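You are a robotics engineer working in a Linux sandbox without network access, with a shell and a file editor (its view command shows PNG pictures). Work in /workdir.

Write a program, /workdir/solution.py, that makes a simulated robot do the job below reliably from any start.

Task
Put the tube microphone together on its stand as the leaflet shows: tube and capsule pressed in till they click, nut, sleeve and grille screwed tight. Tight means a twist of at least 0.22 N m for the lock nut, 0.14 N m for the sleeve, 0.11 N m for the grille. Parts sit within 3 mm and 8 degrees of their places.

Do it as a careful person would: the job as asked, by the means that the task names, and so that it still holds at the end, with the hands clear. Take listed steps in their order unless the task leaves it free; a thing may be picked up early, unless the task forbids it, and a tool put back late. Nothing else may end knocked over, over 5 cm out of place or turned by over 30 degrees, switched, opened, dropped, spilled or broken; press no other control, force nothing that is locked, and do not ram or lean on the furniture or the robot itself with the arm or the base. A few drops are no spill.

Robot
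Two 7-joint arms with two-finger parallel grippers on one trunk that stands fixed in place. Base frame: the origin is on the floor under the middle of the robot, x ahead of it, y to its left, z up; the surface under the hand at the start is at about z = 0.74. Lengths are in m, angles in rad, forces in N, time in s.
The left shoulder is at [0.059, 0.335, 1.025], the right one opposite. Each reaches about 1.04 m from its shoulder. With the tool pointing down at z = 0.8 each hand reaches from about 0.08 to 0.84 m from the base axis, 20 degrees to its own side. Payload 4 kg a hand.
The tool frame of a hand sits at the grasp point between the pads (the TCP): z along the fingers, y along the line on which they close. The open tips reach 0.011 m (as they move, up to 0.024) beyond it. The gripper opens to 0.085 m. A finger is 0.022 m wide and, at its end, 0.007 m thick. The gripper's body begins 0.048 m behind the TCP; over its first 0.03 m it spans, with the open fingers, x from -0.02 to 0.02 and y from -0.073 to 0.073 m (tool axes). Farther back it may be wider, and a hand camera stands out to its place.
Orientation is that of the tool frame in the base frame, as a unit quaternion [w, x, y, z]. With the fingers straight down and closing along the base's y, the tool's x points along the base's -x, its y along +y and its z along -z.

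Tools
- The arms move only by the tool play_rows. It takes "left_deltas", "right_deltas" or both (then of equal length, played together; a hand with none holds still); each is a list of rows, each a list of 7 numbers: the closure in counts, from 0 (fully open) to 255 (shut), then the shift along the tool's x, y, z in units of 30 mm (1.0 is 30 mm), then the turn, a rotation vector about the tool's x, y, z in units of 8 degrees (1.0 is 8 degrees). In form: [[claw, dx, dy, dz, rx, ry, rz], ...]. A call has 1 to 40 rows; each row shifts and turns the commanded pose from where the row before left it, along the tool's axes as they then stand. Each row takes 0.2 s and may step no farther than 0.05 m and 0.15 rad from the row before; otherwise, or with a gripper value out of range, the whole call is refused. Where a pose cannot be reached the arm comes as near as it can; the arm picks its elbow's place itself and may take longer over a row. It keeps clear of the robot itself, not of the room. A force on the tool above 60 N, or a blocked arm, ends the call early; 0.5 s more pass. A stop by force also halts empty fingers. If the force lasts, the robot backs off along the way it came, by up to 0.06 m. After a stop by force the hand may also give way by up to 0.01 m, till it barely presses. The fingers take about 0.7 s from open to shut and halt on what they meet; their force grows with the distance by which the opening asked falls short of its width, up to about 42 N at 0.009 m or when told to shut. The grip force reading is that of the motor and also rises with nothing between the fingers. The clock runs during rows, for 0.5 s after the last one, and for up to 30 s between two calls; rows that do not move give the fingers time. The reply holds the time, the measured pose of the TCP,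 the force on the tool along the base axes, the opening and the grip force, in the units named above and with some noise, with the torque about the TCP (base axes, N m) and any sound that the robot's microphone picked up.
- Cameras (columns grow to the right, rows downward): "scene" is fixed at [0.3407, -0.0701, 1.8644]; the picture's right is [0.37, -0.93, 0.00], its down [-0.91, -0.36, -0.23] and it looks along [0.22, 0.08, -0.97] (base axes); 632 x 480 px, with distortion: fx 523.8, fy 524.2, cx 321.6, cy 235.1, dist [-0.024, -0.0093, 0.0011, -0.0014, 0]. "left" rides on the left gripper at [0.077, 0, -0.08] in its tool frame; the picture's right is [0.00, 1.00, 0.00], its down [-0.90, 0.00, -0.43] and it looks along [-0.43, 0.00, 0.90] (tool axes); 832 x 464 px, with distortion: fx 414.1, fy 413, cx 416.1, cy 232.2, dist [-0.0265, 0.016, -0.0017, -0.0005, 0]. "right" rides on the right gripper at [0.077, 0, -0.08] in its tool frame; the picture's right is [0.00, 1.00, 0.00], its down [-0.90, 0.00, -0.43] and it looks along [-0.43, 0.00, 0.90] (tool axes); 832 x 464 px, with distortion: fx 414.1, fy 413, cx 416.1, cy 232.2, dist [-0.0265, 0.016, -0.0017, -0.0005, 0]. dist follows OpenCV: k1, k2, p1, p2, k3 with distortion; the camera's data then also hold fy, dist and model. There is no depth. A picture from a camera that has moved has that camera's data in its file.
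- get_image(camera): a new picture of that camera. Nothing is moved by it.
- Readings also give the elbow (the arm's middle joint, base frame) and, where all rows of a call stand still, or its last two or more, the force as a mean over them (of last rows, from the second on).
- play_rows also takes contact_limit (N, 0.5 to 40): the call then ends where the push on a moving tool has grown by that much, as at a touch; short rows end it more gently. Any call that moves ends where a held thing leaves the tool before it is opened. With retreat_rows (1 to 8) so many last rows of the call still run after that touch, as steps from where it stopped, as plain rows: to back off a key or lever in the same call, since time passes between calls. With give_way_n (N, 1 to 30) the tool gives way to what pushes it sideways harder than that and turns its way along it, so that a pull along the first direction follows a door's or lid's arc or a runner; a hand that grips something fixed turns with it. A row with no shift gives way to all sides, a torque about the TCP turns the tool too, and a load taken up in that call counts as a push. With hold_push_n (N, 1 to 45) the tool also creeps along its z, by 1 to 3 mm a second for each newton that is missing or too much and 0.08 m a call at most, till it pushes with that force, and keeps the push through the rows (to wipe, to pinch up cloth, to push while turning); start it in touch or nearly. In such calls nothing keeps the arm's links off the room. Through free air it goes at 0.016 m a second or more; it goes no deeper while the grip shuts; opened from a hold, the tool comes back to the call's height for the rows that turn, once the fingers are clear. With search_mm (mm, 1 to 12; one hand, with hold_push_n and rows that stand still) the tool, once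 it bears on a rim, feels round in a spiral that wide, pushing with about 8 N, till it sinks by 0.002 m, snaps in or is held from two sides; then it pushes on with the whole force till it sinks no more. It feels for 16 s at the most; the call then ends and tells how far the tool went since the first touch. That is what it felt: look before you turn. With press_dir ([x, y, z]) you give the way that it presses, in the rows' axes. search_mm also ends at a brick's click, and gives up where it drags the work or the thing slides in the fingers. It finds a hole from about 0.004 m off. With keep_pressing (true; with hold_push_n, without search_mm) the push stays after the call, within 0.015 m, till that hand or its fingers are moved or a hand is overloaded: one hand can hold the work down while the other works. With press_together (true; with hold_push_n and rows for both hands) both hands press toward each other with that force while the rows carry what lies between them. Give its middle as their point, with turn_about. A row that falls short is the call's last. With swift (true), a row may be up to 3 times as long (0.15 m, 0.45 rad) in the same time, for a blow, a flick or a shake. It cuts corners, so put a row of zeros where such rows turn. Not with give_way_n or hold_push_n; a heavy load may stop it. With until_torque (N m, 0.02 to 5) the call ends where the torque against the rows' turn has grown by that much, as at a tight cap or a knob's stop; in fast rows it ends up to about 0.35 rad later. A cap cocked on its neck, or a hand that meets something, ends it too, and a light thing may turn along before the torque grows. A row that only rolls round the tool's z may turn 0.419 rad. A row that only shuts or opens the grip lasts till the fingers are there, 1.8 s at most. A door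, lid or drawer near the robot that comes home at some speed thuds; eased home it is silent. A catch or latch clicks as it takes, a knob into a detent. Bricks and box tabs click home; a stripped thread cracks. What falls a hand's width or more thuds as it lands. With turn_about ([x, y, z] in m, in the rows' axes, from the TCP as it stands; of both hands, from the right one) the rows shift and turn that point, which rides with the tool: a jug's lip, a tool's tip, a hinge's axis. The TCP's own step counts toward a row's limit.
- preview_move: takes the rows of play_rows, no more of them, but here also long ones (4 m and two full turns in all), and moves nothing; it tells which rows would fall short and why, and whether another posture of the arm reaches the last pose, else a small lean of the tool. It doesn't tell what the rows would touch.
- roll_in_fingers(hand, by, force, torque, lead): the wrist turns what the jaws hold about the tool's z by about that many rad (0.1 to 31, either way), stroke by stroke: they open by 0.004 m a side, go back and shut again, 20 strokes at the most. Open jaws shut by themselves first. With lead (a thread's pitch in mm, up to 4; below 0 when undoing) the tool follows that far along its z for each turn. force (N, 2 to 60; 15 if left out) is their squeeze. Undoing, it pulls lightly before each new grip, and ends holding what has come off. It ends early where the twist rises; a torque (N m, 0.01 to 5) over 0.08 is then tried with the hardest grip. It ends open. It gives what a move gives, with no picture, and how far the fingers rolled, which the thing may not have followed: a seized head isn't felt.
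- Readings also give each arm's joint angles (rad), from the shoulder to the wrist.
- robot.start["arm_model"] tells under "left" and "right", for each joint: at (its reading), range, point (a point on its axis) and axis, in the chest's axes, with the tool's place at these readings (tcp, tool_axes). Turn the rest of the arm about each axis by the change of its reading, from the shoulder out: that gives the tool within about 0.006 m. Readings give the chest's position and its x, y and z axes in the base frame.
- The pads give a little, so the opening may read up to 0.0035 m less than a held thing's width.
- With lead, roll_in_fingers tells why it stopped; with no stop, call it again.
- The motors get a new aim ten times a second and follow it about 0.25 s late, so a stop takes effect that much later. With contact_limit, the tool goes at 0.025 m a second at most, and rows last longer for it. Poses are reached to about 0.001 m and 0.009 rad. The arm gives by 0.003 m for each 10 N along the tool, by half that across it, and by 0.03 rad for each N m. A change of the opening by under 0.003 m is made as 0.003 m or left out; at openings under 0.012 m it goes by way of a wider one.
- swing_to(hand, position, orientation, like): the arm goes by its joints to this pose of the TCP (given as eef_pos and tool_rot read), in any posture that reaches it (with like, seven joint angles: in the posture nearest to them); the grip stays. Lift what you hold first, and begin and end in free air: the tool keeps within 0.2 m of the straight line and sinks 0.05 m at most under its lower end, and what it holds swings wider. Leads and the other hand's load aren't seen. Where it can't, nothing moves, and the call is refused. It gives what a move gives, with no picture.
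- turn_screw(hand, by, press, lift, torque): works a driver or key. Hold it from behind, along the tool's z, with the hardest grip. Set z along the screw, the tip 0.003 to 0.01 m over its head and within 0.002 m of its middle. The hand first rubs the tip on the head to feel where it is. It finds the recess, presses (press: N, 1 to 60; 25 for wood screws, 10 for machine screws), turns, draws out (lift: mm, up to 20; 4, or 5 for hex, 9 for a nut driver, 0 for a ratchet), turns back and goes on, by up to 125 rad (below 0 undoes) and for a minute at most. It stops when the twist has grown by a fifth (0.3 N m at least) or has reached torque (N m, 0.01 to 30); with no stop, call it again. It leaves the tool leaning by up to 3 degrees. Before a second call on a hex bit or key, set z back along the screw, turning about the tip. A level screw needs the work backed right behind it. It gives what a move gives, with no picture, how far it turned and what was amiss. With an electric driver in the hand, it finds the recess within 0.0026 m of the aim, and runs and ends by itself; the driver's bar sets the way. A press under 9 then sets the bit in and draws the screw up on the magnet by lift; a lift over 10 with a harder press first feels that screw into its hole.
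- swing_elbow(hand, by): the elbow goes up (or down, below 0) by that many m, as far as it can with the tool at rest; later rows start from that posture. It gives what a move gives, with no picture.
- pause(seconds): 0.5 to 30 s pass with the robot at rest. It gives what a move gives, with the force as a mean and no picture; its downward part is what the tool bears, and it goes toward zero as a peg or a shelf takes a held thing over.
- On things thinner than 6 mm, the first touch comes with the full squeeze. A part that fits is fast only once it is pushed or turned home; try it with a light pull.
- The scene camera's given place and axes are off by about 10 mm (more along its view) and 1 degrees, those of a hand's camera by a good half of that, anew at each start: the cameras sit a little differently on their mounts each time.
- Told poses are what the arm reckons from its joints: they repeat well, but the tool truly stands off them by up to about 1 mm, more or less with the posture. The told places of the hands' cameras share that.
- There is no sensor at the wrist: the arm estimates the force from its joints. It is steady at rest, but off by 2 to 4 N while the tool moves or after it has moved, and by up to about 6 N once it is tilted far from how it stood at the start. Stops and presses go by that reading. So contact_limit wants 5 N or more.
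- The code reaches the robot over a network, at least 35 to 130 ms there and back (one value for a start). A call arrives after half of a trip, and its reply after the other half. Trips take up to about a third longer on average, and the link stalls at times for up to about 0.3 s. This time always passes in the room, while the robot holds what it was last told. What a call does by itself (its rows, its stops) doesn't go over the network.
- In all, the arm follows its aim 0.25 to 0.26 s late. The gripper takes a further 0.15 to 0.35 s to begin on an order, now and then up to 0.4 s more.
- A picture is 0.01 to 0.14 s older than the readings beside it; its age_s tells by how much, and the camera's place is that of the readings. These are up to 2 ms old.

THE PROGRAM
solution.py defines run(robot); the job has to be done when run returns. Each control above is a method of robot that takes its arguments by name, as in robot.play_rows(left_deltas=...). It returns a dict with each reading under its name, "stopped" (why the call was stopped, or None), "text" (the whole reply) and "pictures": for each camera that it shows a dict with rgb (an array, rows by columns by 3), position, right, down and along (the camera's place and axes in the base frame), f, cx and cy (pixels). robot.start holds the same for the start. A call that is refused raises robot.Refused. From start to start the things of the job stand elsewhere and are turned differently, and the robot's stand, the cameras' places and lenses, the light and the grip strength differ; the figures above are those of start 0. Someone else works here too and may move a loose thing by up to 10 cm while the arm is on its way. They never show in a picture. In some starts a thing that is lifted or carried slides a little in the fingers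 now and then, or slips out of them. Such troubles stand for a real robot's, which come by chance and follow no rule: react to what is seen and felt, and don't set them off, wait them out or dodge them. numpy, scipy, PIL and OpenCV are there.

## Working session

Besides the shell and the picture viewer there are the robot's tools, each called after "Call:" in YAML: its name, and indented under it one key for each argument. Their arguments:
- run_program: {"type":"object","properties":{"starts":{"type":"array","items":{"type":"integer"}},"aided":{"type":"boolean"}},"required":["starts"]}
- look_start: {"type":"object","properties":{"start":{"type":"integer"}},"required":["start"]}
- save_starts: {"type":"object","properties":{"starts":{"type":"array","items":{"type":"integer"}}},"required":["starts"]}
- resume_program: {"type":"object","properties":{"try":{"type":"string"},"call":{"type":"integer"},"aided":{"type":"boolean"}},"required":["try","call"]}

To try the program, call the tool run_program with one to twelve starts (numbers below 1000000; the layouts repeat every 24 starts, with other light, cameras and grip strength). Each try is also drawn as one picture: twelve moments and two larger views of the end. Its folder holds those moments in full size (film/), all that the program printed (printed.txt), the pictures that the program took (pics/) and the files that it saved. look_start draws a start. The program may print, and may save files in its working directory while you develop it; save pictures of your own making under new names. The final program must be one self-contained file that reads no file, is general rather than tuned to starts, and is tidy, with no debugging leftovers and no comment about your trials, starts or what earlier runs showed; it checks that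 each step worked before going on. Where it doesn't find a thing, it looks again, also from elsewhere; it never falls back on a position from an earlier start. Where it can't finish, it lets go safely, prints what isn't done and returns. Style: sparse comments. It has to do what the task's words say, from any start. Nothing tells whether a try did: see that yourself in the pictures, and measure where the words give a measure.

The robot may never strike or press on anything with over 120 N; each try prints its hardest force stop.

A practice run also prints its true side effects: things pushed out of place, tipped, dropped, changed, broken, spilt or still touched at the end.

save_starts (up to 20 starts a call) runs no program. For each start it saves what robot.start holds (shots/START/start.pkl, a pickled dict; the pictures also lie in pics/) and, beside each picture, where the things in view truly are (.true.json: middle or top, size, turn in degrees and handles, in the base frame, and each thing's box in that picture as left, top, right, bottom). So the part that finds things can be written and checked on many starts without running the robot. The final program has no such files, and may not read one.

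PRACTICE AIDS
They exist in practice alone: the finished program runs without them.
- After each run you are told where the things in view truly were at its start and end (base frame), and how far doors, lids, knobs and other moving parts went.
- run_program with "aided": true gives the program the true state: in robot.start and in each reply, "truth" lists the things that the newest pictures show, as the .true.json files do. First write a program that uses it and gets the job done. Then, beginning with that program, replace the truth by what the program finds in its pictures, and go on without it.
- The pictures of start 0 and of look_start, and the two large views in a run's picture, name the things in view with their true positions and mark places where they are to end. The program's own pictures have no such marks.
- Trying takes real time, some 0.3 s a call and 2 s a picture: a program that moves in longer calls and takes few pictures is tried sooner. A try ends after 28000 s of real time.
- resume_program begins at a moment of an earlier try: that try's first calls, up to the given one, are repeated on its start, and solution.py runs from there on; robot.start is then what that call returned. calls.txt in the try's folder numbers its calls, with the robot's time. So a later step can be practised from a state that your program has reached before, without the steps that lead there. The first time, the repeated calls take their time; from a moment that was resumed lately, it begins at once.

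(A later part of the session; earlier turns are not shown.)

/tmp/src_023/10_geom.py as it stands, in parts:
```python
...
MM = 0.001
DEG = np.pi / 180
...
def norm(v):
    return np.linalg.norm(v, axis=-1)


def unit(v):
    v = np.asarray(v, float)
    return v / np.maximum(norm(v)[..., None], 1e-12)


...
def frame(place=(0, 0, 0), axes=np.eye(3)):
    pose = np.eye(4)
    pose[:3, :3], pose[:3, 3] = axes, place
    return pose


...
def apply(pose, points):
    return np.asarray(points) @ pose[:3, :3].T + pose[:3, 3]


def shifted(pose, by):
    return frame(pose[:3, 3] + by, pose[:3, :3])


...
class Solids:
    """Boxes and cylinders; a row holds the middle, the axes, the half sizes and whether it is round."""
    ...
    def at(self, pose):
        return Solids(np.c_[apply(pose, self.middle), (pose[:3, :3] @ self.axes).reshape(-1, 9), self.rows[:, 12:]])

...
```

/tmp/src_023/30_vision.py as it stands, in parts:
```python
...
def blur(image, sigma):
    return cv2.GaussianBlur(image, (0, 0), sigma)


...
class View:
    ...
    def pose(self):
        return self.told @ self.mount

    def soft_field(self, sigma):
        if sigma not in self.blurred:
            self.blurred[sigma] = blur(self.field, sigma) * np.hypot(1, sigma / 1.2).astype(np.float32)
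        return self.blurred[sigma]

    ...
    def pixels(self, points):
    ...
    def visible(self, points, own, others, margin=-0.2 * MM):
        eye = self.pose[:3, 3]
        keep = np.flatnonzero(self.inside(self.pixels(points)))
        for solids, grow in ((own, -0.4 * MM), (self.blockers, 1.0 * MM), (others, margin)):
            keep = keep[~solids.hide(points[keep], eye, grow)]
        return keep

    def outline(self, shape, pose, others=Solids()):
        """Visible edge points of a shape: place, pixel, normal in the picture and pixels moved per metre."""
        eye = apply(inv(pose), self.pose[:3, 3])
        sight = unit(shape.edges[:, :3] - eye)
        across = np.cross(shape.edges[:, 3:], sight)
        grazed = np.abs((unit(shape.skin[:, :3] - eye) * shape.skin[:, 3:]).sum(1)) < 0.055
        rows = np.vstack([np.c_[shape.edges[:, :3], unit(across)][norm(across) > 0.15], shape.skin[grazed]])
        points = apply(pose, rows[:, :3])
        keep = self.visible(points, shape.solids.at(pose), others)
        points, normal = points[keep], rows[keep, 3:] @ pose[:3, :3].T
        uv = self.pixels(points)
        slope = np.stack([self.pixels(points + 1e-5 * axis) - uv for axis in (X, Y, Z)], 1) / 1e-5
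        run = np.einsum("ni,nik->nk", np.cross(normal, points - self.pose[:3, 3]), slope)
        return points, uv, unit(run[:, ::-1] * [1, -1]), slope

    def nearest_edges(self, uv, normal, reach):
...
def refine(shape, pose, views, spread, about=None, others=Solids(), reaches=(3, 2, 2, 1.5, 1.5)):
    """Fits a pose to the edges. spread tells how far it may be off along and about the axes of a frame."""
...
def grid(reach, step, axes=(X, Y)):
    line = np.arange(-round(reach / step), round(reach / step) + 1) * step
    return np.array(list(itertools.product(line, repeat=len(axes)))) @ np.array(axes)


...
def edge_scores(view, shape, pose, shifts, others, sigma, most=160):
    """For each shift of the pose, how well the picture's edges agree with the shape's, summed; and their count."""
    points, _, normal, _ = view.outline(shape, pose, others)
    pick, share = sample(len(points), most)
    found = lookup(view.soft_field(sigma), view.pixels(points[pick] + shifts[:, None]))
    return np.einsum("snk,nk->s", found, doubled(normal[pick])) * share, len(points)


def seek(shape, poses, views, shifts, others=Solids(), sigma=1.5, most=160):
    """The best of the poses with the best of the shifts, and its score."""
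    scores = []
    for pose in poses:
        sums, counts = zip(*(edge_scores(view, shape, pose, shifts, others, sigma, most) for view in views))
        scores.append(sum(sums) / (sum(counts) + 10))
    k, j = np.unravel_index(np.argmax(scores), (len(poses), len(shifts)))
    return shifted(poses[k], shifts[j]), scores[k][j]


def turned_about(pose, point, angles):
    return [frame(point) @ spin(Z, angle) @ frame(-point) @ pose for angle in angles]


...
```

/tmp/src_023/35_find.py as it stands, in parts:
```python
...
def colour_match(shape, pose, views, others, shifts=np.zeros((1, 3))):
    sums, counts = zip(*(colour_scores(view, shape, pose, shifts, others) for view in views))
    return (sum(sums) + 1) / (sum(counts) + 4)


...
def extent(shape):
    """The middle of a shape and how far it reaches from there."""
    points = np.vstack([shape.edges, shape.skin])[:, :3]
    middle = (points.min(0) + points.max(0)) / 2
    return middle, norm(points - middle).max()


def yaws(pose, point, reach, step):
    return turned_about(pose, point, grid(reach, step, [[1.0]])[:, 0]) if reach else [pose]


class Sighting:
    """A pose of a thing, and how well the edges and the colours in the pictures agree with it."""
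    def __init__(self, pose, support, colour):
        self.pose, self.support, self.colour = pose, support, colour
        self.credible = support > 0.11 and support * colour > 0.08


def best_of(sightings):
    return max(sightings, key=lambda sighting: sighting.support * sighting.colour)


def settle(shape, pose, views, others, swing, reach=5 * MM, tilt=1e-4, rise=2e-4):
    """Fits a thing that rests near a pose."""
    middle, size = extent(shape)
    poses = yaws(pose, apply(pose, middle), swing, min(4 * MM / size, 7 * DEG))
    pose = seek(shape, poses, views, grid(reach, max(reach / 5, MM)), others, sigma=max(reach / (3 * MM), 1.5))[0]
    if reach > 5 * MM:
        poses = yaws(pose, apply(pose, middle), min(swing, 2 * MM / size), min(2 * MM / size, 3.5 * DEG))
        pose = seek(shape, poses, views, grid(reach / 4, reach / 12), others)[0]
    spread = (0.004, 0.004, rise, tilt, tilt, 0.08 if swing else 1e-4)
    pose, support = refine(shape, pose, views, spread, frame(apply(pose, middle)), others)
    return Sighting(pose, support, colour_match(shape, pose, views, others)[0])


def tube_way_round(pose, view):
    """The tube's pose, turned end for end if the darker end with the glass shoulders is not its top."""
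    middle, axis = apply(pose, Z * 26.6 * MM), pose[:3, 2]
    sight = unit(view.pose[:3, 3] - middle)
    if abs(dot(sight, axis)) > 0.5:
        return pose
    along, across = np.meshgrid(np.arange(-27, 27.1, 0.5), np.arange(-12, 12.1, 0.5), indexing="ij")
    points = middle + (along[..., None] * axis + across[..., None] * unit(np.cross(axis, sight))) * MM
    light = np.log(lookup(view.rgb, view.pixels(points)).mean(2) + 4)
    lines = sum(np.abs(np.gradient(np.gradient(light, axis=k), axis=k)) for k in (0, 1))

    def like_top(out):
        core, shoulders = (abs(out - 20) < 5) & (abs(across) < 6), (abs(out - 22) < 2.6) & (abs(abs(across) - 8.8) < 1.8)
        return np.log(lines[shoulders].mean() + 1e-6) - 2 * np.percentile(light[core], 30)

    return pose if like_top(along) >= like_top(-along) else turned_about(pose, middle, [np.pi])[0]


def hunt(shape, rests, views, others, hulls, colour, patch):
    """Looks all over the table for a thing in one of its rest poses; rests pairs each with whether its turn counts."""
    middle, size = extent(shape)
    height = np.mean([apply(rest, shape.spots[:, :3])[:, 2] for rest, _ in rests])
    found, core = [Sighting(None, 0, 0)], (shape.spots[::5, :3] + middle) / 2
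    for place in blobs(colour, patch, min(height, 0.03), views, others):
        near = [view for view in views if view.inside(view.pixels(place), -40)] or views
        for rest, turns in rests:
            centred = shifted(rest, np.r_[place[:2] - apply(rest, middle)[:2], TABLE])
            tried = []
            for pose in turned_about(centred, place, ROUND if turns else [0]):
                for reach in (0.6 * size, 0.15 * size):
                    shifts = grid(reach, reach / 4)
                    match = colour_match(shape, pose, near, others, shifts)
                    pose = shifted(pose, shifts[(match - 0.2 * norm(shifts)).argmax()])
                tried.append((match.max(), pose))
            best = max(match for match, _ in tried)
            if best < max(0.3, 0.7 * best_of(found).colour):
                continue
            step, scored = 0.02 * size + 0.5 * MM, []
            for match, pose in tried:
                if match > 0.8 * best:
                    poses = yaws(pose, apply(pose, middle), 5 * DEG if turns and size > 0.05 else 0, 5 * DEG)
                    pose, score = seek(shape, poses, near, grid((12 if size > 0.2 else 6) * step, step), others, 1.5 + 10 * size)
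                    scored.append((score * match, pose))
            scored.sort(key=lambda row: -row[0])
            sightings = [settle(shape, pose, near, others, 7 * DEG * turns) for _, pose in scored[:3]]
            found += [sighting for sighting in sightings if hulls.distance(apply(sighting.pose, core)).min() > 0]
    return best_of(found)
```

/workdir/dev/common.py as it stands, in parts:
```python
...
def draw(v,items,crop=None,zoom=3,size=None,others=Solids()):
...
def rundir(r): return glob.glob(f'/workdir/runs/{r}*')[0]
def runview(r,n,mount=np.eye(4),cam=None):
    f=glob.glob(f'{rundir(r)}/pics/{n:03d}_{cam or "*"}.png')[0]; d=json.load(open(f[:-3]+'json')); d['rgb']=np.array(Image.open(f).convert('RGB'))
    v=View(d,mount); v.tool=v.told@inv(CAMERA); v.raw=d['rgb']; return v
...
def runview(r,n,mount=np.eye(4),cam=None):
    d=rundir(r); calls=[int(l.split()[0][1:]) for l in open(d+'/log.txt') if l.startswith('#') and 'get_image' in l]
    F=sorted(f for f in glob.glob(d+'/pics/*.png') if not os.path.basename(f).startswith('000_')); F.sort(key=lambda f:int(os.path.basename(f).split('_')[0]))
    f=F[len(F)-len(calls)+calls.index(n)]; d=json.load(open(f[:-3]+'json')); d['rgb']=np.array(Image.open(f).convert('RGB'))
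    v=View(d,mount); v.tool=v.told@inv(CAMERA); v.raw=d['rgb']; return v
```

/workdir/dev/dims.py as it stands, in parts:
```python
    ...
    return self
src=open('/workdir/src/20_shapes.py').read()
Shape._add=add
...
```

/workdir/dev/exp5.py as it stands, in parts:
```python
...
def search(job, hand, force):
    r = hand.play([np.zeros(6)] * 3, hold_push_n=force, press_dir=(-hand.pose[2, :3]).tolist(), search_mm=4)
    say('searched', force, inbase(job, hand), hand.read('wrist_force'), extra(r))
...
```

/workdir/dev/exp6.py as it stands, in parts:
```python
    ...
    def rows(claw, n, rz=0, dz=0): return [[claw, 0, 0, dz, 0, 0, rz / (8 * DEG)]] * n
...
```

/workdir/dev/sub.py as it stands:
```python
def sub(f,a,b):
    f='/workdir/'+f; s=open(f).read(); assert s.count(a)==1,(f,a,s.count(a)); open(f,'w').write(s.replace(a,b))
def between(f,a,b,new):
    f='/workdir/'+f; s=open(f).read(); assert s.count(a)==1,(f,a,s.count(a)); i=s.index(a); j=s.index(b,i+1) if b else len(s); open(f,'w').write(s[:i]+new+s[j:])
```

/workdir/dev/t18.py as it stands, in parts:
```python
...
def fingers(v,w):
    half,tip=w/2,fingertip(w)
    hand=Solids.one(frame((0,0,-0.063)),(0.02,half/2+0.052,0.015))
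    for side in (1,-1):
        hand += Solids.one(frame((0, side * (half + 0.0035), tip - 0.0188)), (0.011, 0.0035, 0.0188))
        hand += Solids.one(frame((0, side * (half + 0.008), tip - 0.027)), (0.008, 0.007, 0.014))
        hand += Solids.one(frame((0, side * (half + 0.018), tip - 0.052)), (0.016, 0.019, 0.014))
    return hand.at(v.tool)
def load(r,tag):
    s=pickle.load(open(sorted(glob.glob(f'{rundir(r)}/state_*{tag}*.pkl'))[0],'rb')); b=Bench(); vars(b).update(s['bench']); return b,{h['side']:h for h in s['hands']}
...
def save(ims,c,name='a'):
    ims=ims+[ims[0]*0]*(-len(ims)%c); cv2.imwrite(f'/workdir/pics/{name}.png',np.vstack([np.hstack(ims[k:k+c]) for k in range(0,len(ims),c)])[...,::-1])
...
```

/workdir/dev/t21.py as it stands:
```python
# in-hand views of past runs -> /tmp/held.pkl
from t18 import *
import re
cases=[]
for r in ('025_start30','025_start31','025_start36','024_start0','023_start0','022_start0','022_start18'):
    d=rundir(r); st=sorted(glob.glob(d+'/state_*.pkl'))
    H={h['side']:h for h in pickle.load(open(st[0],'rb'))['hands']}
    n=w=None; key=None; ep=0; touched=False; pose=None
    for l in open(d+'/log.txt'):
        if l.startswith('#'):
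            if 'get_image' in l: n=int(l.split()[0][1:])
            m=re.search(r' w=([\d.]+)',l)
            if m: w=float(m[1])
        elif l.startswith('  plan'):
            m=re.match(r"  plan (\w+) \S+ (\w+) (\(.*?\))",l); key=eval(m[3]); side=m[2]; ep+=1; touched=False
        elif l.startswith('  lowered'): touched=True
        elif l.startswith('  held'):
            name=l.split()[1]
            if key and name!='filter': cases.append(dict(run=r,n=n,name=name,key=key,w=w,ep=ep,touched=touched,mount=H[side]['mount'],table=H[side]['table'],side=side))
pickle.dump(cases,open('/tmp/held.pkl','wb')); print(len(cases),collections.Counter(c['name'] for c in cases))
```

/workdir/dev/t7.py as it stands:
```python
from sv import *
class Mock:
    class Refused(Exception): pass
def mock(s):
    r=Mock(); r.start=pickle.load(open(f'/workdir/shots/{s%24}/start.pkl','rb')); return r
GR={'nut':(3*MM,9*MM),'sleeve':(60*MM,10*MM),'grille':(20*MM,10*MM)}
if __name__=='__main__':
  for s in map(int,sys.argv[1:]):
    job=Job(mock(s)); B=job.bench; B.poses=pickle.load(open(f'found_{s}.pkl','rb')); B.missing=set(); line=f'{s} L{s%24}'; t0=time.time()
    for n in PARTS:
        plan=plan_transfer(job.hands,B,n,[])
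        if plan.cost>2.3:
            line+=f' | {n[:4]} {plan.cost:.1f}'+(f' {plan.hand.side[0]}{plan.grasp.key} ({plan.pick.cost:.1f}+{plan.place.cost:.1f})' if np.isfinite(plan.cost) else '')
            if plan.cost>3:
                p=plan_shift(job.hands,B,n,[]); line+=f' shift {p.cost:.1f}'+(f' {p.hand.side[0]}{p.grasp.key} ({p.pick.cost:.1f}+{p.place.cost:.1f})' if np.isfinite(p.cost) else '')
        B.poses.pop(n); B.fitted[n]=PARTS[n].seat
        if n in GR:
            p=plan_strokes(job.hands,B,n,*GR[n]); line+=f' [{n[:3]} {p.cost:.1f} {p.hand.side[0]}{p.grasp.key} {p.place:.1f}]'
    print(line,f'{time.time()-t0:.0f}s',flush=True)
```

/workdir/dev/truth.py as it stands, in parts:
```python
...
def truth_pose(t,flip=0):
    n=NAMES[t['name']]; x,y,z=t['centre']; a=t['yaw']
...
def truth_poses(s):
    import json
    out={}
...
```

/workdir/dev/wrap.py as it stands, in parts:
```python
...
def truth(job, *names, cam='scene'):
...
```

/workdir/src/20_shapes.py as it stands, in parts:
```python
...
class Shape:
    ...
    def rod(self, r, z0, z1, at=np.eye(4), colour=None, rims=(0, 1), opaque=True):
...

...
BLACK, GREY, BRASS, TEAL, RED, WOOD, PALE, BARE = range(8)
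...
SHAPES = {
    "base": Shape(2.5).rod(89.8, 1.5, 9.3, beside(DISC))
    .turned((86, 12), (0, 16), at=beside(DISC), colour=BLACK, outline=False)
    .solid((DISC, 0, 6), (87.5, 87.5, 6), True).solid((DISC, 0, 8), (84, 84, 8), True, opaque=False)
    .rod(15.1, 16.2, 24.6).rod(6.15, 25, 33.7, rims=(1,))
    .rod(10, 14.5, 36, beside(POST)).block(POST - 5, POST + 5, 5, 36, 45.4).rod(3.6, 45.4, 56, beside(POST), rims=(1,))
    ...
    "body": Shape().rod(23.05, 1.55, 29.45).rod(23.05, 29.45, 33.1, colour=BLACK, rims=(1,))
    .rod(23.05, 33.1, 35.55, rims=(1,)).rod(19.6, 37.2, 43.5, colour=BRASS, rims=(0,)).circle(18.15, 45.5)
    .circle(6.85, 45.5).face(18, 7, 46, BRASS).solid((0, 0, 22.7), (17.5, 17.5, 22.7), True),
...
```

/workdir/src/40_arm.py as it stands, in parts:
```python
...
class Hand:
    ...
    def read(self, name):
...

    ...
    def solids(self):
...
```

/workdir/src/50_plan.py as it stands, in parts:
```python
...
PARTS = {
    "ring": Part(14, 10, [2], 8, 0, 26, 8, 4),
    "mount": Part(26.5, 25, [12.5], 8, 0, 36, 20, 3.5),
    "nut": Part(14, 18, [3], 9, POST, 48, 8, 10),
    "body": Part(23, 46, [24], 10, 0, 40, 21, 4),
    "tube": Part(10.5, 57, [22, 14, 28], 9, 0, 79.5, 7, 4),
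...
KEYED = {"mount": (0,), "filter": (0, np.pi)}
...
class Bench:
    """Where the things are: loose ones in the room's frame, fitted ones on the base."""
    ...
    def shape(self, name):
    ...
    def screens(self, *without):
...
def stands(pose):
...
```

```bash
cd /workdir; cat dev/truth.py dev/t11.py; ls shots shots/30 shots/30/pics
```

```text
NAMES={'stand base':'base','rubber ring':'ring','shock mount':'mount','microphone body':'body','pop filter':'filter','lock nut':'nut','vacuum tube':'tube','sleeve':'sleeve','capsule':'capsule','grille':'grille','parts holder':'holder'}
def _P(x,y,z,yaw=0): return frame((x,y,z),turn(Z*yaw*DEG))
def truth_pose(t,flip=0):
    n=NAMES[t['name']]; x,y,z=t['centre']; a=t['yaw']
    if n=='base': return _P(x,y,TABLE,a+90)@frame(-X*DISC*MM)
    if n=='mount': return _P(x,y,TABLE,a+90)@frame(-X*MOUNT_MID*MM)
    if n=='filter': return _P(x,y,0.744,a+90)
    if n=='holder': return _P(x,y,TABLE,a+90)@frame(X*70*MM)
    if t['tilt']<45: return _P(x,y,TABLE,a)
    return _P(x,y,z,a+LYAW+180*flip)@spin(Y,90*DEG)@frame(-Z*PARTS[n].length/2)
MOUNT_MID=16; LYAW=0
def truth_poses(s):
    import json
    out={}
    for c in ['scene','left','right']:
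        for t in json.load(open(f'/workdir/shots/{s%24}/pics/000_{c}.true.json'))['things']:
            if t['name'] in NAMES: out[NAMES[t['name']]]=t
    return out
from t7 import *
R=pickle.load(open('sv_truth.pkl','rb'))
for s in map(int,sys.argv[1:]):
    V,T=load_survey(s); V=V[:6]; mounts,poses=R[s]; job=Job(mock(s)); B=job.bench; t0=time.time()
    views={h:[v for v in V if v.cam==h.side] for h in job.hands}
    job.first_sight(views); line=f'{s} {time.time()-t0:.0f}s base {apart(B.poses["base"],poses["base"])[0]/MM:.1f} '+' '.join(f'{apart(h.mount,mounts[h.side])[0]/MM:.1f}' for h in job.hands)
    log={}; h0=job.hunt
    job.hunt=lambda n,v,u: log.setdefault(n,h0(n,v,u))
    job.review(V,False)
    for n,g in log.items():
        if g.pose is None: line+=f' | {n} NONE'; continue
        p=g.pose; m=extent(SHAPES[n])[0]
        d=norm(apply(p,m)-apply(poses[n],m))/MM if n in poses else 0; ax=2 if n in('sleeve','grille','capsule','tube','ring','nut','body') else 0; a=np.degrees(np.arccos(np.clip(p[:3,ax]@poses[n][:3,ax],-1,1))) if n in poses else 0
        if d>4 or a>6 or g.support<0.2 or g.colour<0.7: line+=f' | {n[:4]} {g.support:.2f} {g.colour:.2f}'+(f' **{d:.0f}mm {a:.0f}d' if d>4 or a>6 else '')
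    print(line,B.missing,f'{time.time()-t0:.0f}s',flush=True)
shots:
0
1
10
11
12
13
14
15
16
17
18
19
2
20
21
22
23
3
30
31
36
4
5
6
7
8
9

shots/30:
pics
start.pkl

shots/30/pics:
000_left.json
000_left.png
000_left.true.json
000_right.json
000_right.png
000_right.true.json
000_scene.json
000_scene.png
000_scene.true.json
```

```bash
cd /workdir/dev; cat > t25.py <<'E'
# close looks of past runs against the truth
from t18 import *
import re
exec(open('/workdir/dev/truth.py').read())
def cases():
    out=[]
    for r in ('025_start30','025_start31','025_start36','024_start0','023_start0','022_start0','022_start18','021_start18'):
        d=rundir(r); T=truth_poses(int(r.split('start')[1])); st=sorted(glob.glob(d+'/state_*.pkl'))
        if not st: continue
        H={h['side']:h for h in pickle.load(open(st[0],'rb'))['hands']}; w=0.085
        for l in open(d+'/log.txt'):
            if l.startswith('#'):
                if 'get_image' in l: n=int(l.split()[0][1:]); side=l.split()[2]
                m=re.search(r' w=([\d.]+)',l)
                if m: w=float(m[1])
            elif l.startswith('  spot') and l.split()[1] in PARTS and l.split()[1]!='filter':
                name=l.split()[1]; v=[float(x) for x in re.findall(r'-?\d+\.?\d*',l)]
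                if name not in T: continue
                p=truth_pose(T[name]); z=unit(v[3:6]); mid=np.array(v[:3])*MM+z*PARTS[name].length/2
                if norm(mid-apply(p,PARTS[name].middle))>0.012: continue
                if not stands(p): p=frame(mid*0+apply(p,PARTS[name].middle))@frame(axes=np.array([Z,np.cross(z,Z),z]).T)@frame(-PARTS[name].middle)
                prior=[s for s in st if int(s.split('state_')[1].split('_')[0])<n]
                out.append(dict(run=r,n=n,name=name,w=w,true=p,mount=H[side]['mount'],table=H[side]['table'],state=(prior or st)[-1] if prior else st[0]))
    return out
def view(c):
    v=runview(c['run'],c['n'],c['mount']); v.table=c['table']; v.blockers=fingers(v,c['w']); return v
if __name__=='__main__':
    rng=np.random.default_rng(0); res=collections.defaultdict(list); t0=time.time()
    for c in cases():
        if len(sys.argv)>1 and c['name'] not in sys.argv[1:]: continue
        v=view(c); name=c['name']; b=Bench(); vars(b).update(pickle.load(open(c['state'],'rb'))['bench']); sc=b.screens(name)
        swing=7*DEG if name in KEYED or not stands(c['true']) else 0; e=[]
        for reach in (8*MM,3*MM):
            a=rng.uniform(0,6.3); p=shifted(c['true'],np.array([np.cos(a),np.sin(a),0])*reach*0.5)
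            s=settle(SHAPES[name],p,[v],sc,swing,reach)
            e.append((norm((apply(s.pose,PARTS[name].middle)-apply(c['true'],PARTS[name].middle))[:2])/MM,s.support,s.colour))
        res[name].append(e)
        if max(e[0][0],e[1][0])>2: print('  ',c['run'],c['n'],name,np.round(e,2).ravel())
    for k,e in res.items():
        e=np.array(e).reshape(-1,3); print(k,len(e),'err',np.percentile(e[:,0],[50,90,100]).round(1),'sup',np.percentile(e[:,1],[0,10,50]).round(2),'col',np.percentile(e[:,2],[0,10,50]).round(2))
    print(round(time.time()-t0),'s')
E
python3 t25.py
```

```text
Traceback (most recent call last):
  File "/workdir/dev/t25.py", line 29, in <module>
    for c in cases():
             ~~~~~^^
  File "/workdir/dev/t25.py", line 10, in cases
    H={h['side']:h for h in pickle.load(open(st[0],'rb'))['hands']}; w=0.085
                            ~~~~~~~~~~~^^^^^^^^^^^^^^^^^^
EOFError: Ran out of input
```

```bash
cd /workdir/dev; find ../runs -name 'state_*.pkl' -size 0 -print -delete; python3 t25.py
```

```text
../runs/021_start18/state_035_ring.pkl
../runs/021_start0/state_035_ring.pkl
   025_start30 61 mount [10.24  0.02  0.37  3.87  0.02  0.42]
   025_start30 195 body [3.99 0.27 0.83 4.26 0.25 0.81]
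   025_start31 35 ring [2.01 0.54 0.95 2.01 0.54 0.95]
   025_start31 53 ring [15.45  0.05  0.72  4.05  0.01  0.26]
   025_start31 174 body [3.9  0.2  0.83 3.03 0.23 0.87]
   025_start31 176 body [5.71 0.21 0.73 4.96 0.17 0.74]
   025_start31 206 tube [7.21 0.3  0.86 3.4  0.17 0.96]
   025_start31 211 tube [5.32 0.15 0.78 1.35 0.31 0.9 ]
   025_start31 214 tube [5.17 0.16 0.76 1.31 0.24 0.84]
   025_start36 58 mount [2.33 0.41 0.95 2.33 0.41 0.95]
   025_start36 185 nut [3.92 0.42 0.83 3.92 0.41 0.83]
   024_start0 390 grille [2.06 0.64 0.75 2.06 0.64 0.75]
   023_start0 184 body [5.15 0.34 0.89 2.24 0.35 0.95]
   023_start0 186 body [2.02 0.47 0.95 2.01 0.47 0.95]
   023_start0 210 tube [3.36 0.27 0.8  1.6  0.34 0.87]
   023_start0 449 grille [2.05 0.64 0.88 2.05 0.63 0.88]
   022_start0 107 ring [2.26 0.67 0.95 2.26 0.67 0.95]
   022_start0 109 ring [2.01 0.6  0.95 2.01 0.6  0.95]
   022_start18 277 tube [5.2  0.18 0.91 5.21 0.19 0.91]
ring 88 err [ 1.2  2.  15.5] sup [0.01 0.46 0.56] col [0.26 0.94 0.94]
mount 26 err [ 1.3  2.3 10.2] sup [0.02 0.29 0.36] col [0.37 0.87 0.94]
nut 24 err [1.3 1.8 3.9] sup [0.07 0.23 0.34] col [0.32 0.42 0.94]
body 16 err [2.1 5.1 5.7] sup [0.17 0.2  0.37] col [0.73 0.78 0.88]
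tube 30 err [1.3 5.2 7.2] sup [0.15 0.16 0.23] col [0.76 0.83 0.9 ]
sleeve 20 err [1.  1.2 1.7] sup [0.31 0.34 0.55] col [0.86 0.89 0.94]
capsule 22 err [1.3 1.6 1.8] sup [0.1  0.1  0.28] col [0.85 0.86 0.89]
grille 16 err [1.5 2.1 2.1] sup [0.24 0.26 0.6 ] col [0.74 0.74 0.81]
18 s
```

```bash
cd /workdir/dev; cp -r ../src /tmp/src_025; python3 - <<'E'
from sub import *
sub('src/30_vision.py','''        keep = self.visible(points, shape.solids.at(pose), others)
        points, normal = points[keep], rows[keep, 3:] @ pose[:3, :3].T
        uv = self.pixels(points)
''','''        keep = self.visible(points, shape.solids.at(pose), others)
        keep = keep[np.argsort(keep * 0.618 % 1)]
        uv, cell = self.pixels(points[keep]), max(shape.step * MM * self.focal[0] / norm(eye), 1.5)
        once = np.unique(np.round(uv / cell) @ (1, 4096), return_index=True)[1]  # edges that coincide count once
        keep, uv = keep[once], uv[once]
        points, normal = points[keep], rows[keep, 3:] @ pose[:3, :3].T
''')
E
python3 t25.py body tube nut capsule grille| tail -20
python3 - <<'E'
from sub import *
sub('src/30_vision.py','''            self.blurred[sigma] = blur(self.field, sigma) * np.hypot(1, sigma / 1.2).astype(np.float32)
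''','''            soft = blur(self.field, sigma) * np.hypot(1, sigma / 1.2).astype(np.float32)
            self.blurred[sigma] = soft / np.maximum(norm(soft), 1)[..., None]
''')
sub('src/20_shapes.py','.rod(19.6, 37.2, 43.5, colour=BRASS, rims=(0,))','.rod(19.6, 37.2, 43.5, colour=BRASS)')
E
python3 t25.py body tube nut capsule grille | tail -20
```

```text
   025_start31 174 body [2.04 0.32 0.95 2.04 0.32 0.95]
   025_start31 176 body [2.11 0.31 0.94 2.11 0.31 0.94]
   025_start31 206 tube [5.3  0.24 0.93 2.39 0.41 0.95]
   025_start31 211 tube [5.21 0.23 0.77 1.34 0.35 0.9 ]
   025_start31 214 tube [5.06 0.19 0.76 1.3  0.27 0.83]
   024_start0 390 grille [2.1  0.61 0.75 2.1  0.61 0.75]
   023_start0 184 body [2.27 0.53 0.95 2.27 0.53 0.95]
   023_start0 186 body [2.02 0.49 0.95 2.02 0.49 0.95]
   023_start0 449 grille [2.06 0.64 0.88 2.06 0.64 0.88]
   022_start18 277 tube [5.16 0.2  0.91 5.16 0.21 0.91]
   022_start18 322 tube [5.81 0.22 0.95 1.04 0.22 0.95]
nut 24 err [1.3 1.6 1.8] sup [0.1  0.25 0.37] col [0.32 0.41 0.95]
body 16 err [1.4 2.2 2.3] sup [0.31 0.31 0.46] col [0.84 0.88 0.94]
tube 30 err [1.4 5.2 5.8] sup [0.19 0.21 0.26] col [0.76 0.83 0.91]
capsule 22 err [1.3 1.5 1.8] sup [0.12 0.12 0.29] col [0.85 0.86 0.89]
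grille 16 err [1.5 2.1 2.1] sup [0.22 0.25 0.59] col [0.74 0.75 0.82]
8 s
   025_start31 174 body [2.07 0.27 0.95 2.07 0.28 0.95]
   025_start31 176 body [2.1  0.28 0.94 2.11 0.27 0.94]
   025_start31 206 tube [2.37 0.4  0.95 2.39 0.41 0.95]
   025_start31 214 tube [5.06 0.19 0.76 1.3  0.27 0.83]
   024_start0 390 grille [2.1  0.61 0.75 2.1  0.61 0.75]
   023_start0 184 body [2.25 0.47 0.95 2.23 0.47 0.95]
   023_start0 186 body [2.01 0.53 0.95 2.01 0.52 0.95]
   023_start0 449 grille [2.06 0.64 0.88 2.06 0.64 0.88]
   022_start18 277 tube [5.16 0.2  0.91 5.16 0.21 0.91]
nut 24 err [1.3 1.6 1.8] sup [0.1  0.25 0.37] col [0.32 0.41 0.95]
body 16 err [1.4 2.2 2.2] sup [0.27 0.28 0.42] col [0.84 0.88 0.94]
tube 30 err [1.4 2.7 5.2] sup [0.19 0.21 0.31] col [0.76 0.83 0.91]
capsule 22 err [1.3 1.5 1.8] sup [0.12 0.12 0.29] col [0.85 0.86 0.89]
grille 16 err [1.5 2.1 2.1] sup [0.22 0.25 0.59] col [0.74 0.75 0.82]
9 s
```

```bash
cd /workdir/dev; cat > t26.py <<'E'
from t25 import *
ims=[]
for c in cases():
    if c['name']=='nut' or (c['run'],c['n']) in (('025_start31',214),('022_start18',277),('025_start31',211),('025_start31',206)) or c['name']=='capsule':
        v=view(c); name=c['name']; b=Bench(); vars(b).update(pickle.load(open(c['state'],'rb'))['bench']); sc=b.screens(name)
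        s=settle(SHAPES[name],c['true'],[v],sc,0 if stands(c['true']) else 7*DEG,2*MM)
        if name=='nut' and s.colour>0.7 or name=='capsule' and s.support>0.2: continue
        im=draw(v,[(SHAPES[name],s.pose)],size=380,others=sc); cv2.putText(im,f"{c['run'][4:]} {c['n']} {s.support:.2f} {s.colour:.2f}",(4,16),0,0.55,(255,255,0),1); ims.append(im)
save(ims,5)
E
python3 t26.py
```

```text
(no output)
```

View /workdir/pics/a.png

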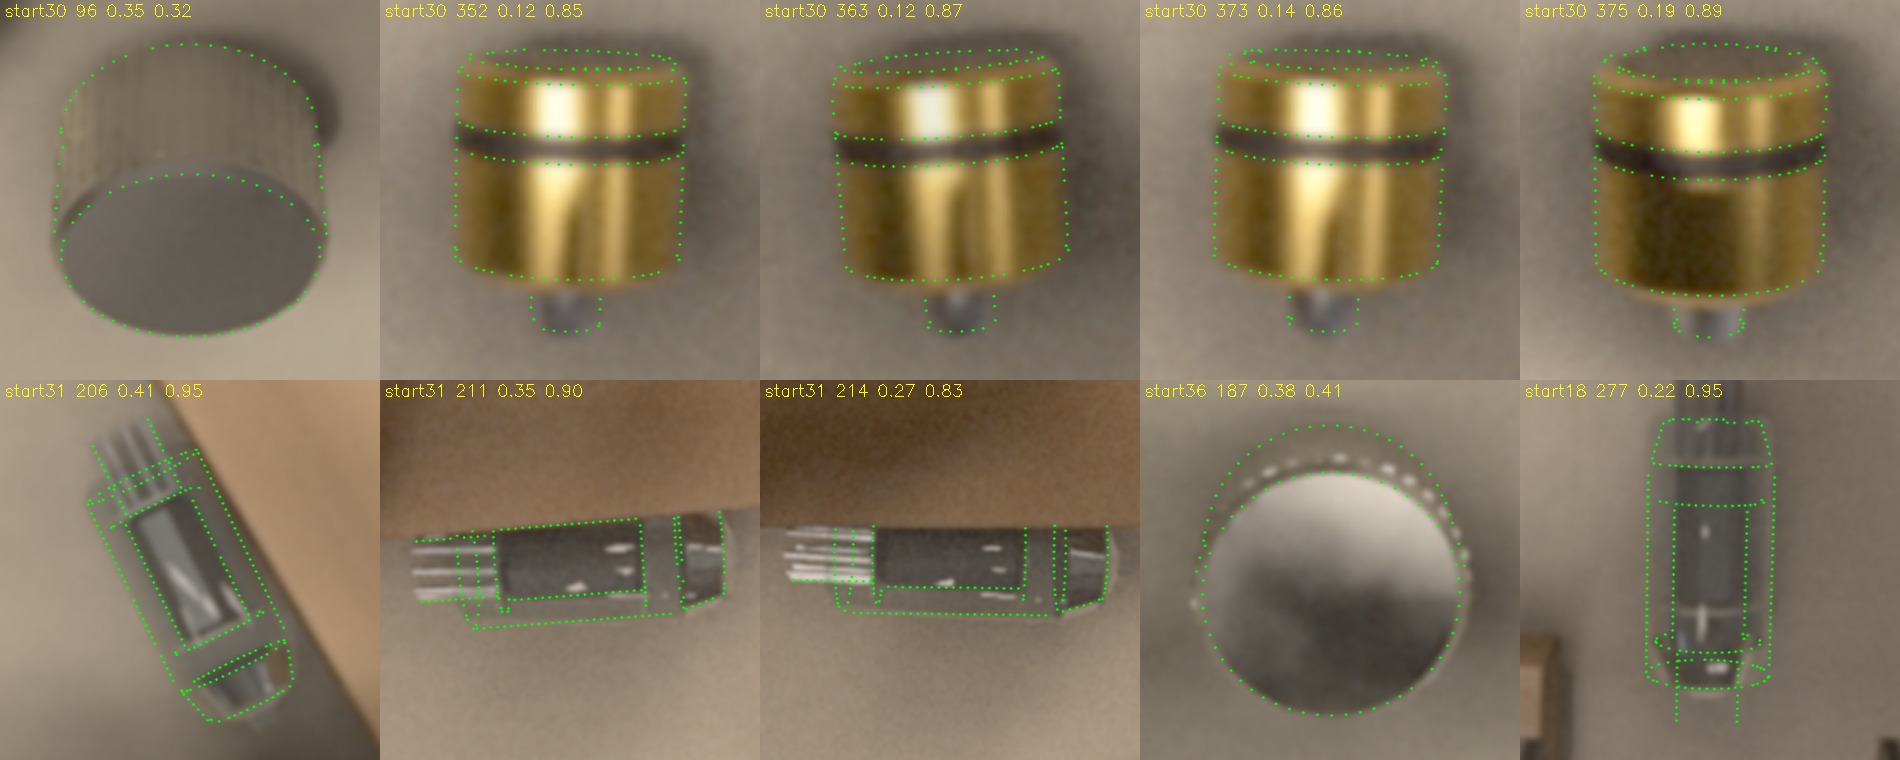

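```bash
cd /workdir/dev; python3 - <<'E'
from sub import *
between('src/30_vision.py','def seek(shape','def turned_about','''def peaks(shape, poses, views, shifts, others=Solids(), sigma=1.5, most=160, count=3):
    """The best few of the poses with their shifts, each some way from the others, and their scores."""
    scores = []
    for pose in poses:
        sums, counts = zip(*(edge_scores(view, shape, pose, shifts, others, sigma, most) for view in views))
        scores.append(sum(sums) / (sum(counts) + 10))
    scores, found = np.array(scores), []
    while len(found) < count and scores.max() > -1:
        k, j = np.unravel_index(scores.argmax(), scores.shape)
        found.append((shifted(poses[k], shifts[j]), scores[k, j]))
        scores[:, norm(shifts - shifts[j]) < 2.1 * MM] = -1
    return found


def seek(*arguments, **options):
    return peaks(*arguments, **options, count=1)[0]


''')
between('src/35_find.py','def settle(','def tube_way_round','''def settle(shape, pose, views, others, swing, reach=5 * MM, tilt=1e-4, rise=2e-4, count=3):
    """Fits a thing that rests near a pose."""
    (middle, size), sightings = extent(shape), []
    spread = (0.004, 0.004, rise, tilt, tilt, 0.08 if swing else 1e-4)
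    poses = yaws(pose, apply(pose, middle), swing, min(4 * MM / size, 7 * DEG))
    for pose, _ in peaks(shape, poses, views, grid(reach, max(reach / 8, MM)), others, max(reach / (4 * MM), 1.5), count=count):
        pose, support = refine(shape, pose, views, spread, frame(apply(pose, middle)), others, (4, 3, 2, 1.5, 1.5))
        sightings.append(Sighting(pose, support, colour_match(shape, pose, views, others)[0]))
    return best_of(sightings)


''')
sub('src/35_find.py','settle(shape, pose, near, others, 7 * DEG * turns) for','settle(shape, pose, near, others, 7 * DEG * turns, count=1) for')
sub('src/35_find.py','self.credible = support > 0.11 and support * colour > 0.08','self.credible = support * colour > 0.07')
E
python3 t25.py | tail -22; python3 t21.py; python3 t22.py nut body tube capsule
```

```text
   025_start31 53 ring [13.96  0.03  0.48  5.16  0.01  0.27]
   025_start31 174 body [2.09 0.27 0.95 2.07 0.27 0.95]
   025_start31 176 body [2.04 0.25 0.94 2.09 0.28 0.94]
   025_start31 206 tube [2.37 0.4  0.95 2.37 0.39 0.95]
   025_start36 58 mount [2.33 0.44 0.95 2.32 0.44 0.95]
   024_start0 390 grille [2.1  0.61 0.75 2.1  0.61 0.75]
   023_start0 184 body [2.24 0.47 0.95 2.24 0.47 0.95]
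   023_start0 186 body [2.   0.53 0.95 1.99 0.52 0.95]
   023_start0 449 grille [2.06 0.64 0.88 2.06 0.64 0.89]
   022_start0 107 ring [2.31 0.64 0.95 2.32 0.64 0.95]
   022_start0 109 ring [2.06 0.59 0.95 2.06 0.59 0.95]
   022_start18 277 tube [5.17 0.21 0.91 5.16 0.21 0.91]
   022_start18 322 tube [5.83 0.23 0.95 1.18 0.22 0.95]
ring 88 err [ 1.2  2.  14. ] sup [0.01 0.46 0.56] col [0.27 0.94 0.94]
mount 26 err [ 1.3  2.3 11.7] sup [0.02 0.31 0.4 ] col [0.34 0.87 0.94]
nut 24 err [1.3 1.6 1.8] sup [0.1  0.24 0.37] col [0.32 0.41 0.95]
body 16 err [1.4 2.2 2.2] sup [0.25 0.27 0.42] col [0.84 0.88 0.94]
tube 30 err [1.3 2.7 5.8] sup [0.17 0.21 0.35] col [0.83 0.83 0.91]
sleeve 20 err [1.  1.2 1.6] sup [0.28 0.29 0.51] col [0.86 0.89 0.94]
capsule 22 err [1.3 1.6 1.8] sup [0.12 0.12 0.29] col [0.85 0.86 0.89]
grille 16 err [1.5 2.1 2.1] sup [0.24 0.25 0.59] col [0.74 0.75 0.82]
30 s
170 Counter({'tube': 40, 'mount': 31, 'body': 21, 'capsule': 21, 'ring': 15, 'sleeve': 15, 'grille': 15, 'nut': 12})
025_start30 nut (-20, 0)
   103 down [0.3 0.9] [ 0.2 -0.5] 0.4 0.5 0.55 
   105 down [0.3 0.9] [ 0.2 -0.5] 0.4 0.58 0.64 
   107 down [0.3 0.9] [ 0.2 -0.5] 0.3 0.53 0.62 
025_start30 body (20, 0)
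   202 down [-0.3  0.9] [3.1 1.5] -0.1 0.14 0.46 ***
   204 down [-0.3  0.9] [3.1 1.5] -0.0 0.14 0.44 ***
   209 down [-0.3  0.9] [3.1 1.5] -0.1 0.15 0.48 ***
025_start30 tube (75, 0)
   255 down [0.3 1. ] [-0.3  0.3] -0.0 0.72 0.68 
   258 down [-1.   0.3] [-0.4  0.4] -0.1 0.58 0.56 
   260 down [-1.   0.3] [-0.4  0.4] -0.1 0.47 0.43 
   262 down [-1.   0.3] [-0.3  0.4] -0.3 0.56 0.54 
025_start30 capsule (105, 0)
   380 down [-0.3  1. ] [-0.7  0.2] 0.1 0.27 0.27 
   384 down [-0.3  1. ] [-0.8  0.3] 0.2 0.25 0.27 
025_start30 capsule (75, 0)
   402 down [0.3 1. ] [-0.3  0.2] 0.2 0.63 0.64 
   404 down [-1.   0.3] [-0.1 -0. ] 0.1 0.57 0.58 
   406 down [-1.   0.3] [-0.3  0.2] 0.1 0.51 0.51 
   408 down [-1.   0.3] [-0.4  0.3] -0.1 0.54 0.55 
025_start31 nut (0, 0)
   125 down [-0.  1.] [ 0.5 -0.8] 1.6 0.38 0.51 ***
   127 down [-0.  1.] [ 1.5 -2.3] 1.7 0.27 0.42 ***
   129 down [-0.  1.] [ 1.7 -2.6] 1.8 0.33 0.42 ***
025_start31 body (10, 0)
   182 down [-0.2  1. ] [4.8 0.6] 0.0 0.1 0.35 ***
   184 down [-0.2  1. ] [4.9 0.5] 0.1 0.11 0.43 ***
   186 down [-0.2  1. ] [4.7 0.7] 0.1 0.12 0.35 ***
025_start31 tube ('ends', -1)
   219 down [-0.  1.] [ 3.1 -1.9] -5.9 0.24 0.25 
   222 down [0. 1.] [ 2.2 -2.8] -0.2 0.25 0.23 
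025_start31 tube (75, 0)
   238 down [0.3 1. ] [-0.2 -3.1] 3.0 0.28 0.36 ***
   241 down [-1.   0.3] [-1.4 -2.1] 3.3 0.31 0.31 
   243 down [-1.   0.3] [-4.4 -0.2] 4.1 0.25 0.23 
   245 down [-1.   0.3] [-3.7 -0.9] 3.3 0.29 0.24 
025_start31 tube (60, 0)
   299 down [0.5 0.9] [-5.8 -0.1] 6.3 0.35 0.42 ***
   303 down [-0.9  0.5] [-6.2  0.9] 8.9 0.25 0.4 ***
   305 down [-0.9  0.5] [-5.5 -0.2] 6.2 0.33 0.43 ***
   307 down [-0.9  0.5] [-2.3  3. ] -0.3 0.23 0.27 
024_start0 capsule (75, 0)
   357 down [0.3 1. ] [0.6 0. ] 0.3 0.63 0.64 
   360 down [-1.   0.3] [ 0.8 -0.1] 0.2 0.56 0.54 
   362 down [-1.   0.3] [0.5 0.2] 0.1 0.49 0.5 
   365 down [-1.   0.3] [ 0.8 -0.1] -0.1 0.53 0.52 
023_start0 nut (10, 0)
   97 down [-0.2  1. ] [ 0.4 -1.4] 0.5 0.33 0.39 
   99 down [-0.2  1. ] [ 1.1 -2.3] 0.5 0.26 0.42 ***
   102 down [-0.2  1. ] [ 0.5 -1.5] 0.9 0.29 0.43 ***
023_start0 body (35, 0)
   191 down [-0.6  0.8] [ 0.2 -0.7] 0.4 0.52 0.54 
   193 down [-0.6  0.8] [ 0.3 -0.8] 0.4 0.58 0.56 
   197 down [-0.6  0.8] [ 0.4 -0.9] 0.5 0.57 0.57 
023_start0 tube (75, 0)
   222 down [0.3 1. ] [ 0.7 -0.7] 0.1 0.69 0.71 
   226 down [-1.   0.3] [1.6 1.3] -5.5 0.26 0.54 ***
   230 down [-1.   0.3] [1.6 0.9] -5.0 0.23 0.53 ***
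   232 down [-1.   0.3] [1.5 1. ] -5.1 0.35 0.57 ***
023_start0 capsule (75, 0)
   431 down [0.3 1. ] [ 0.4 -0. ] 0.1 0.65 0.65 
   434 down [-1.   0.3] [ 0.4 -0.1] -0.1 0.54 0.54 
   436 down [-1.   0.3] [0.1 0.3] -0.3 0.49 0.5 
   438 down [-1.   0.3] [ 0.5 -0.1] -0.4 0.5 0.52 
022_start18 nut (0, 0)
   150 down [-0.  1.] [ 2.  -1.5] -4.3 0.52 0.46 
   152 down [-0.  1.] [ 0.2 -1.3] 0.3 0.41 0.39 
   154 down [-0.  1.] [ 0.4 -1.6] 0.7 0.36 0.37 
022_start18 body (-20, 0)
   263 down [0.3 0.9] [-0.1 -0.2] -0.1 0.47 0.47 
   265 down [0.3 0.9] [-0.  -0.2] 0.3 0.42 0.43 
   267 down [0.3 0.9] [-0.  -0.3] 0.2 0.44 0.45 
022_start18 tube (-75, 1)
   351 down [1.  0.3] [-1.   2.1] 8.1 0.08 0.17 ***
   353 down [1.  0.3] [ 1.5 -0.6] 4.1 0.07 0.17 ***
   355 down [ 1. -0.] [-1.7  4.6] -0.7 0.1 0.27 ***
022_start18 tube (75, 0)
   414 down [-1.   0.3] [-1.1  1.6] -0.1 0.37 0.36 
   416 down [-1.   0.3] [-4.2  5.9] -2.6 0.26 0.23 
   418 down [-1.   0.3] [-1.2  1.7] -0.3 0.35 0.38 
022_start18 capsule (-60, 0)
   516 down [0.9 0.5] [-0.9  1. ] 5.4 0.25 0.19 
   518 down [0.9 0.5] [-1.   1.1] 5.6 0.25 0.2 
   521 down [0.9 0.5] [-1.2  1.1] 5.8 0.2 0.16 
   526 down [-0.5  0.9] [ 2.  -2.1] -0.2 0.14 0.15 
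022_start18 capsule (-60, 0)
   546 down [0.9 0.5] [-0.5  1.1] 5.2 0.22 0.21 
   548 down [0.9 0.5] [-0.5  1.1] 5.5 0.23 0.22 
   550 down [0.9 0.5] [-1.   1.7] 5.9 0.17 0.18 
```

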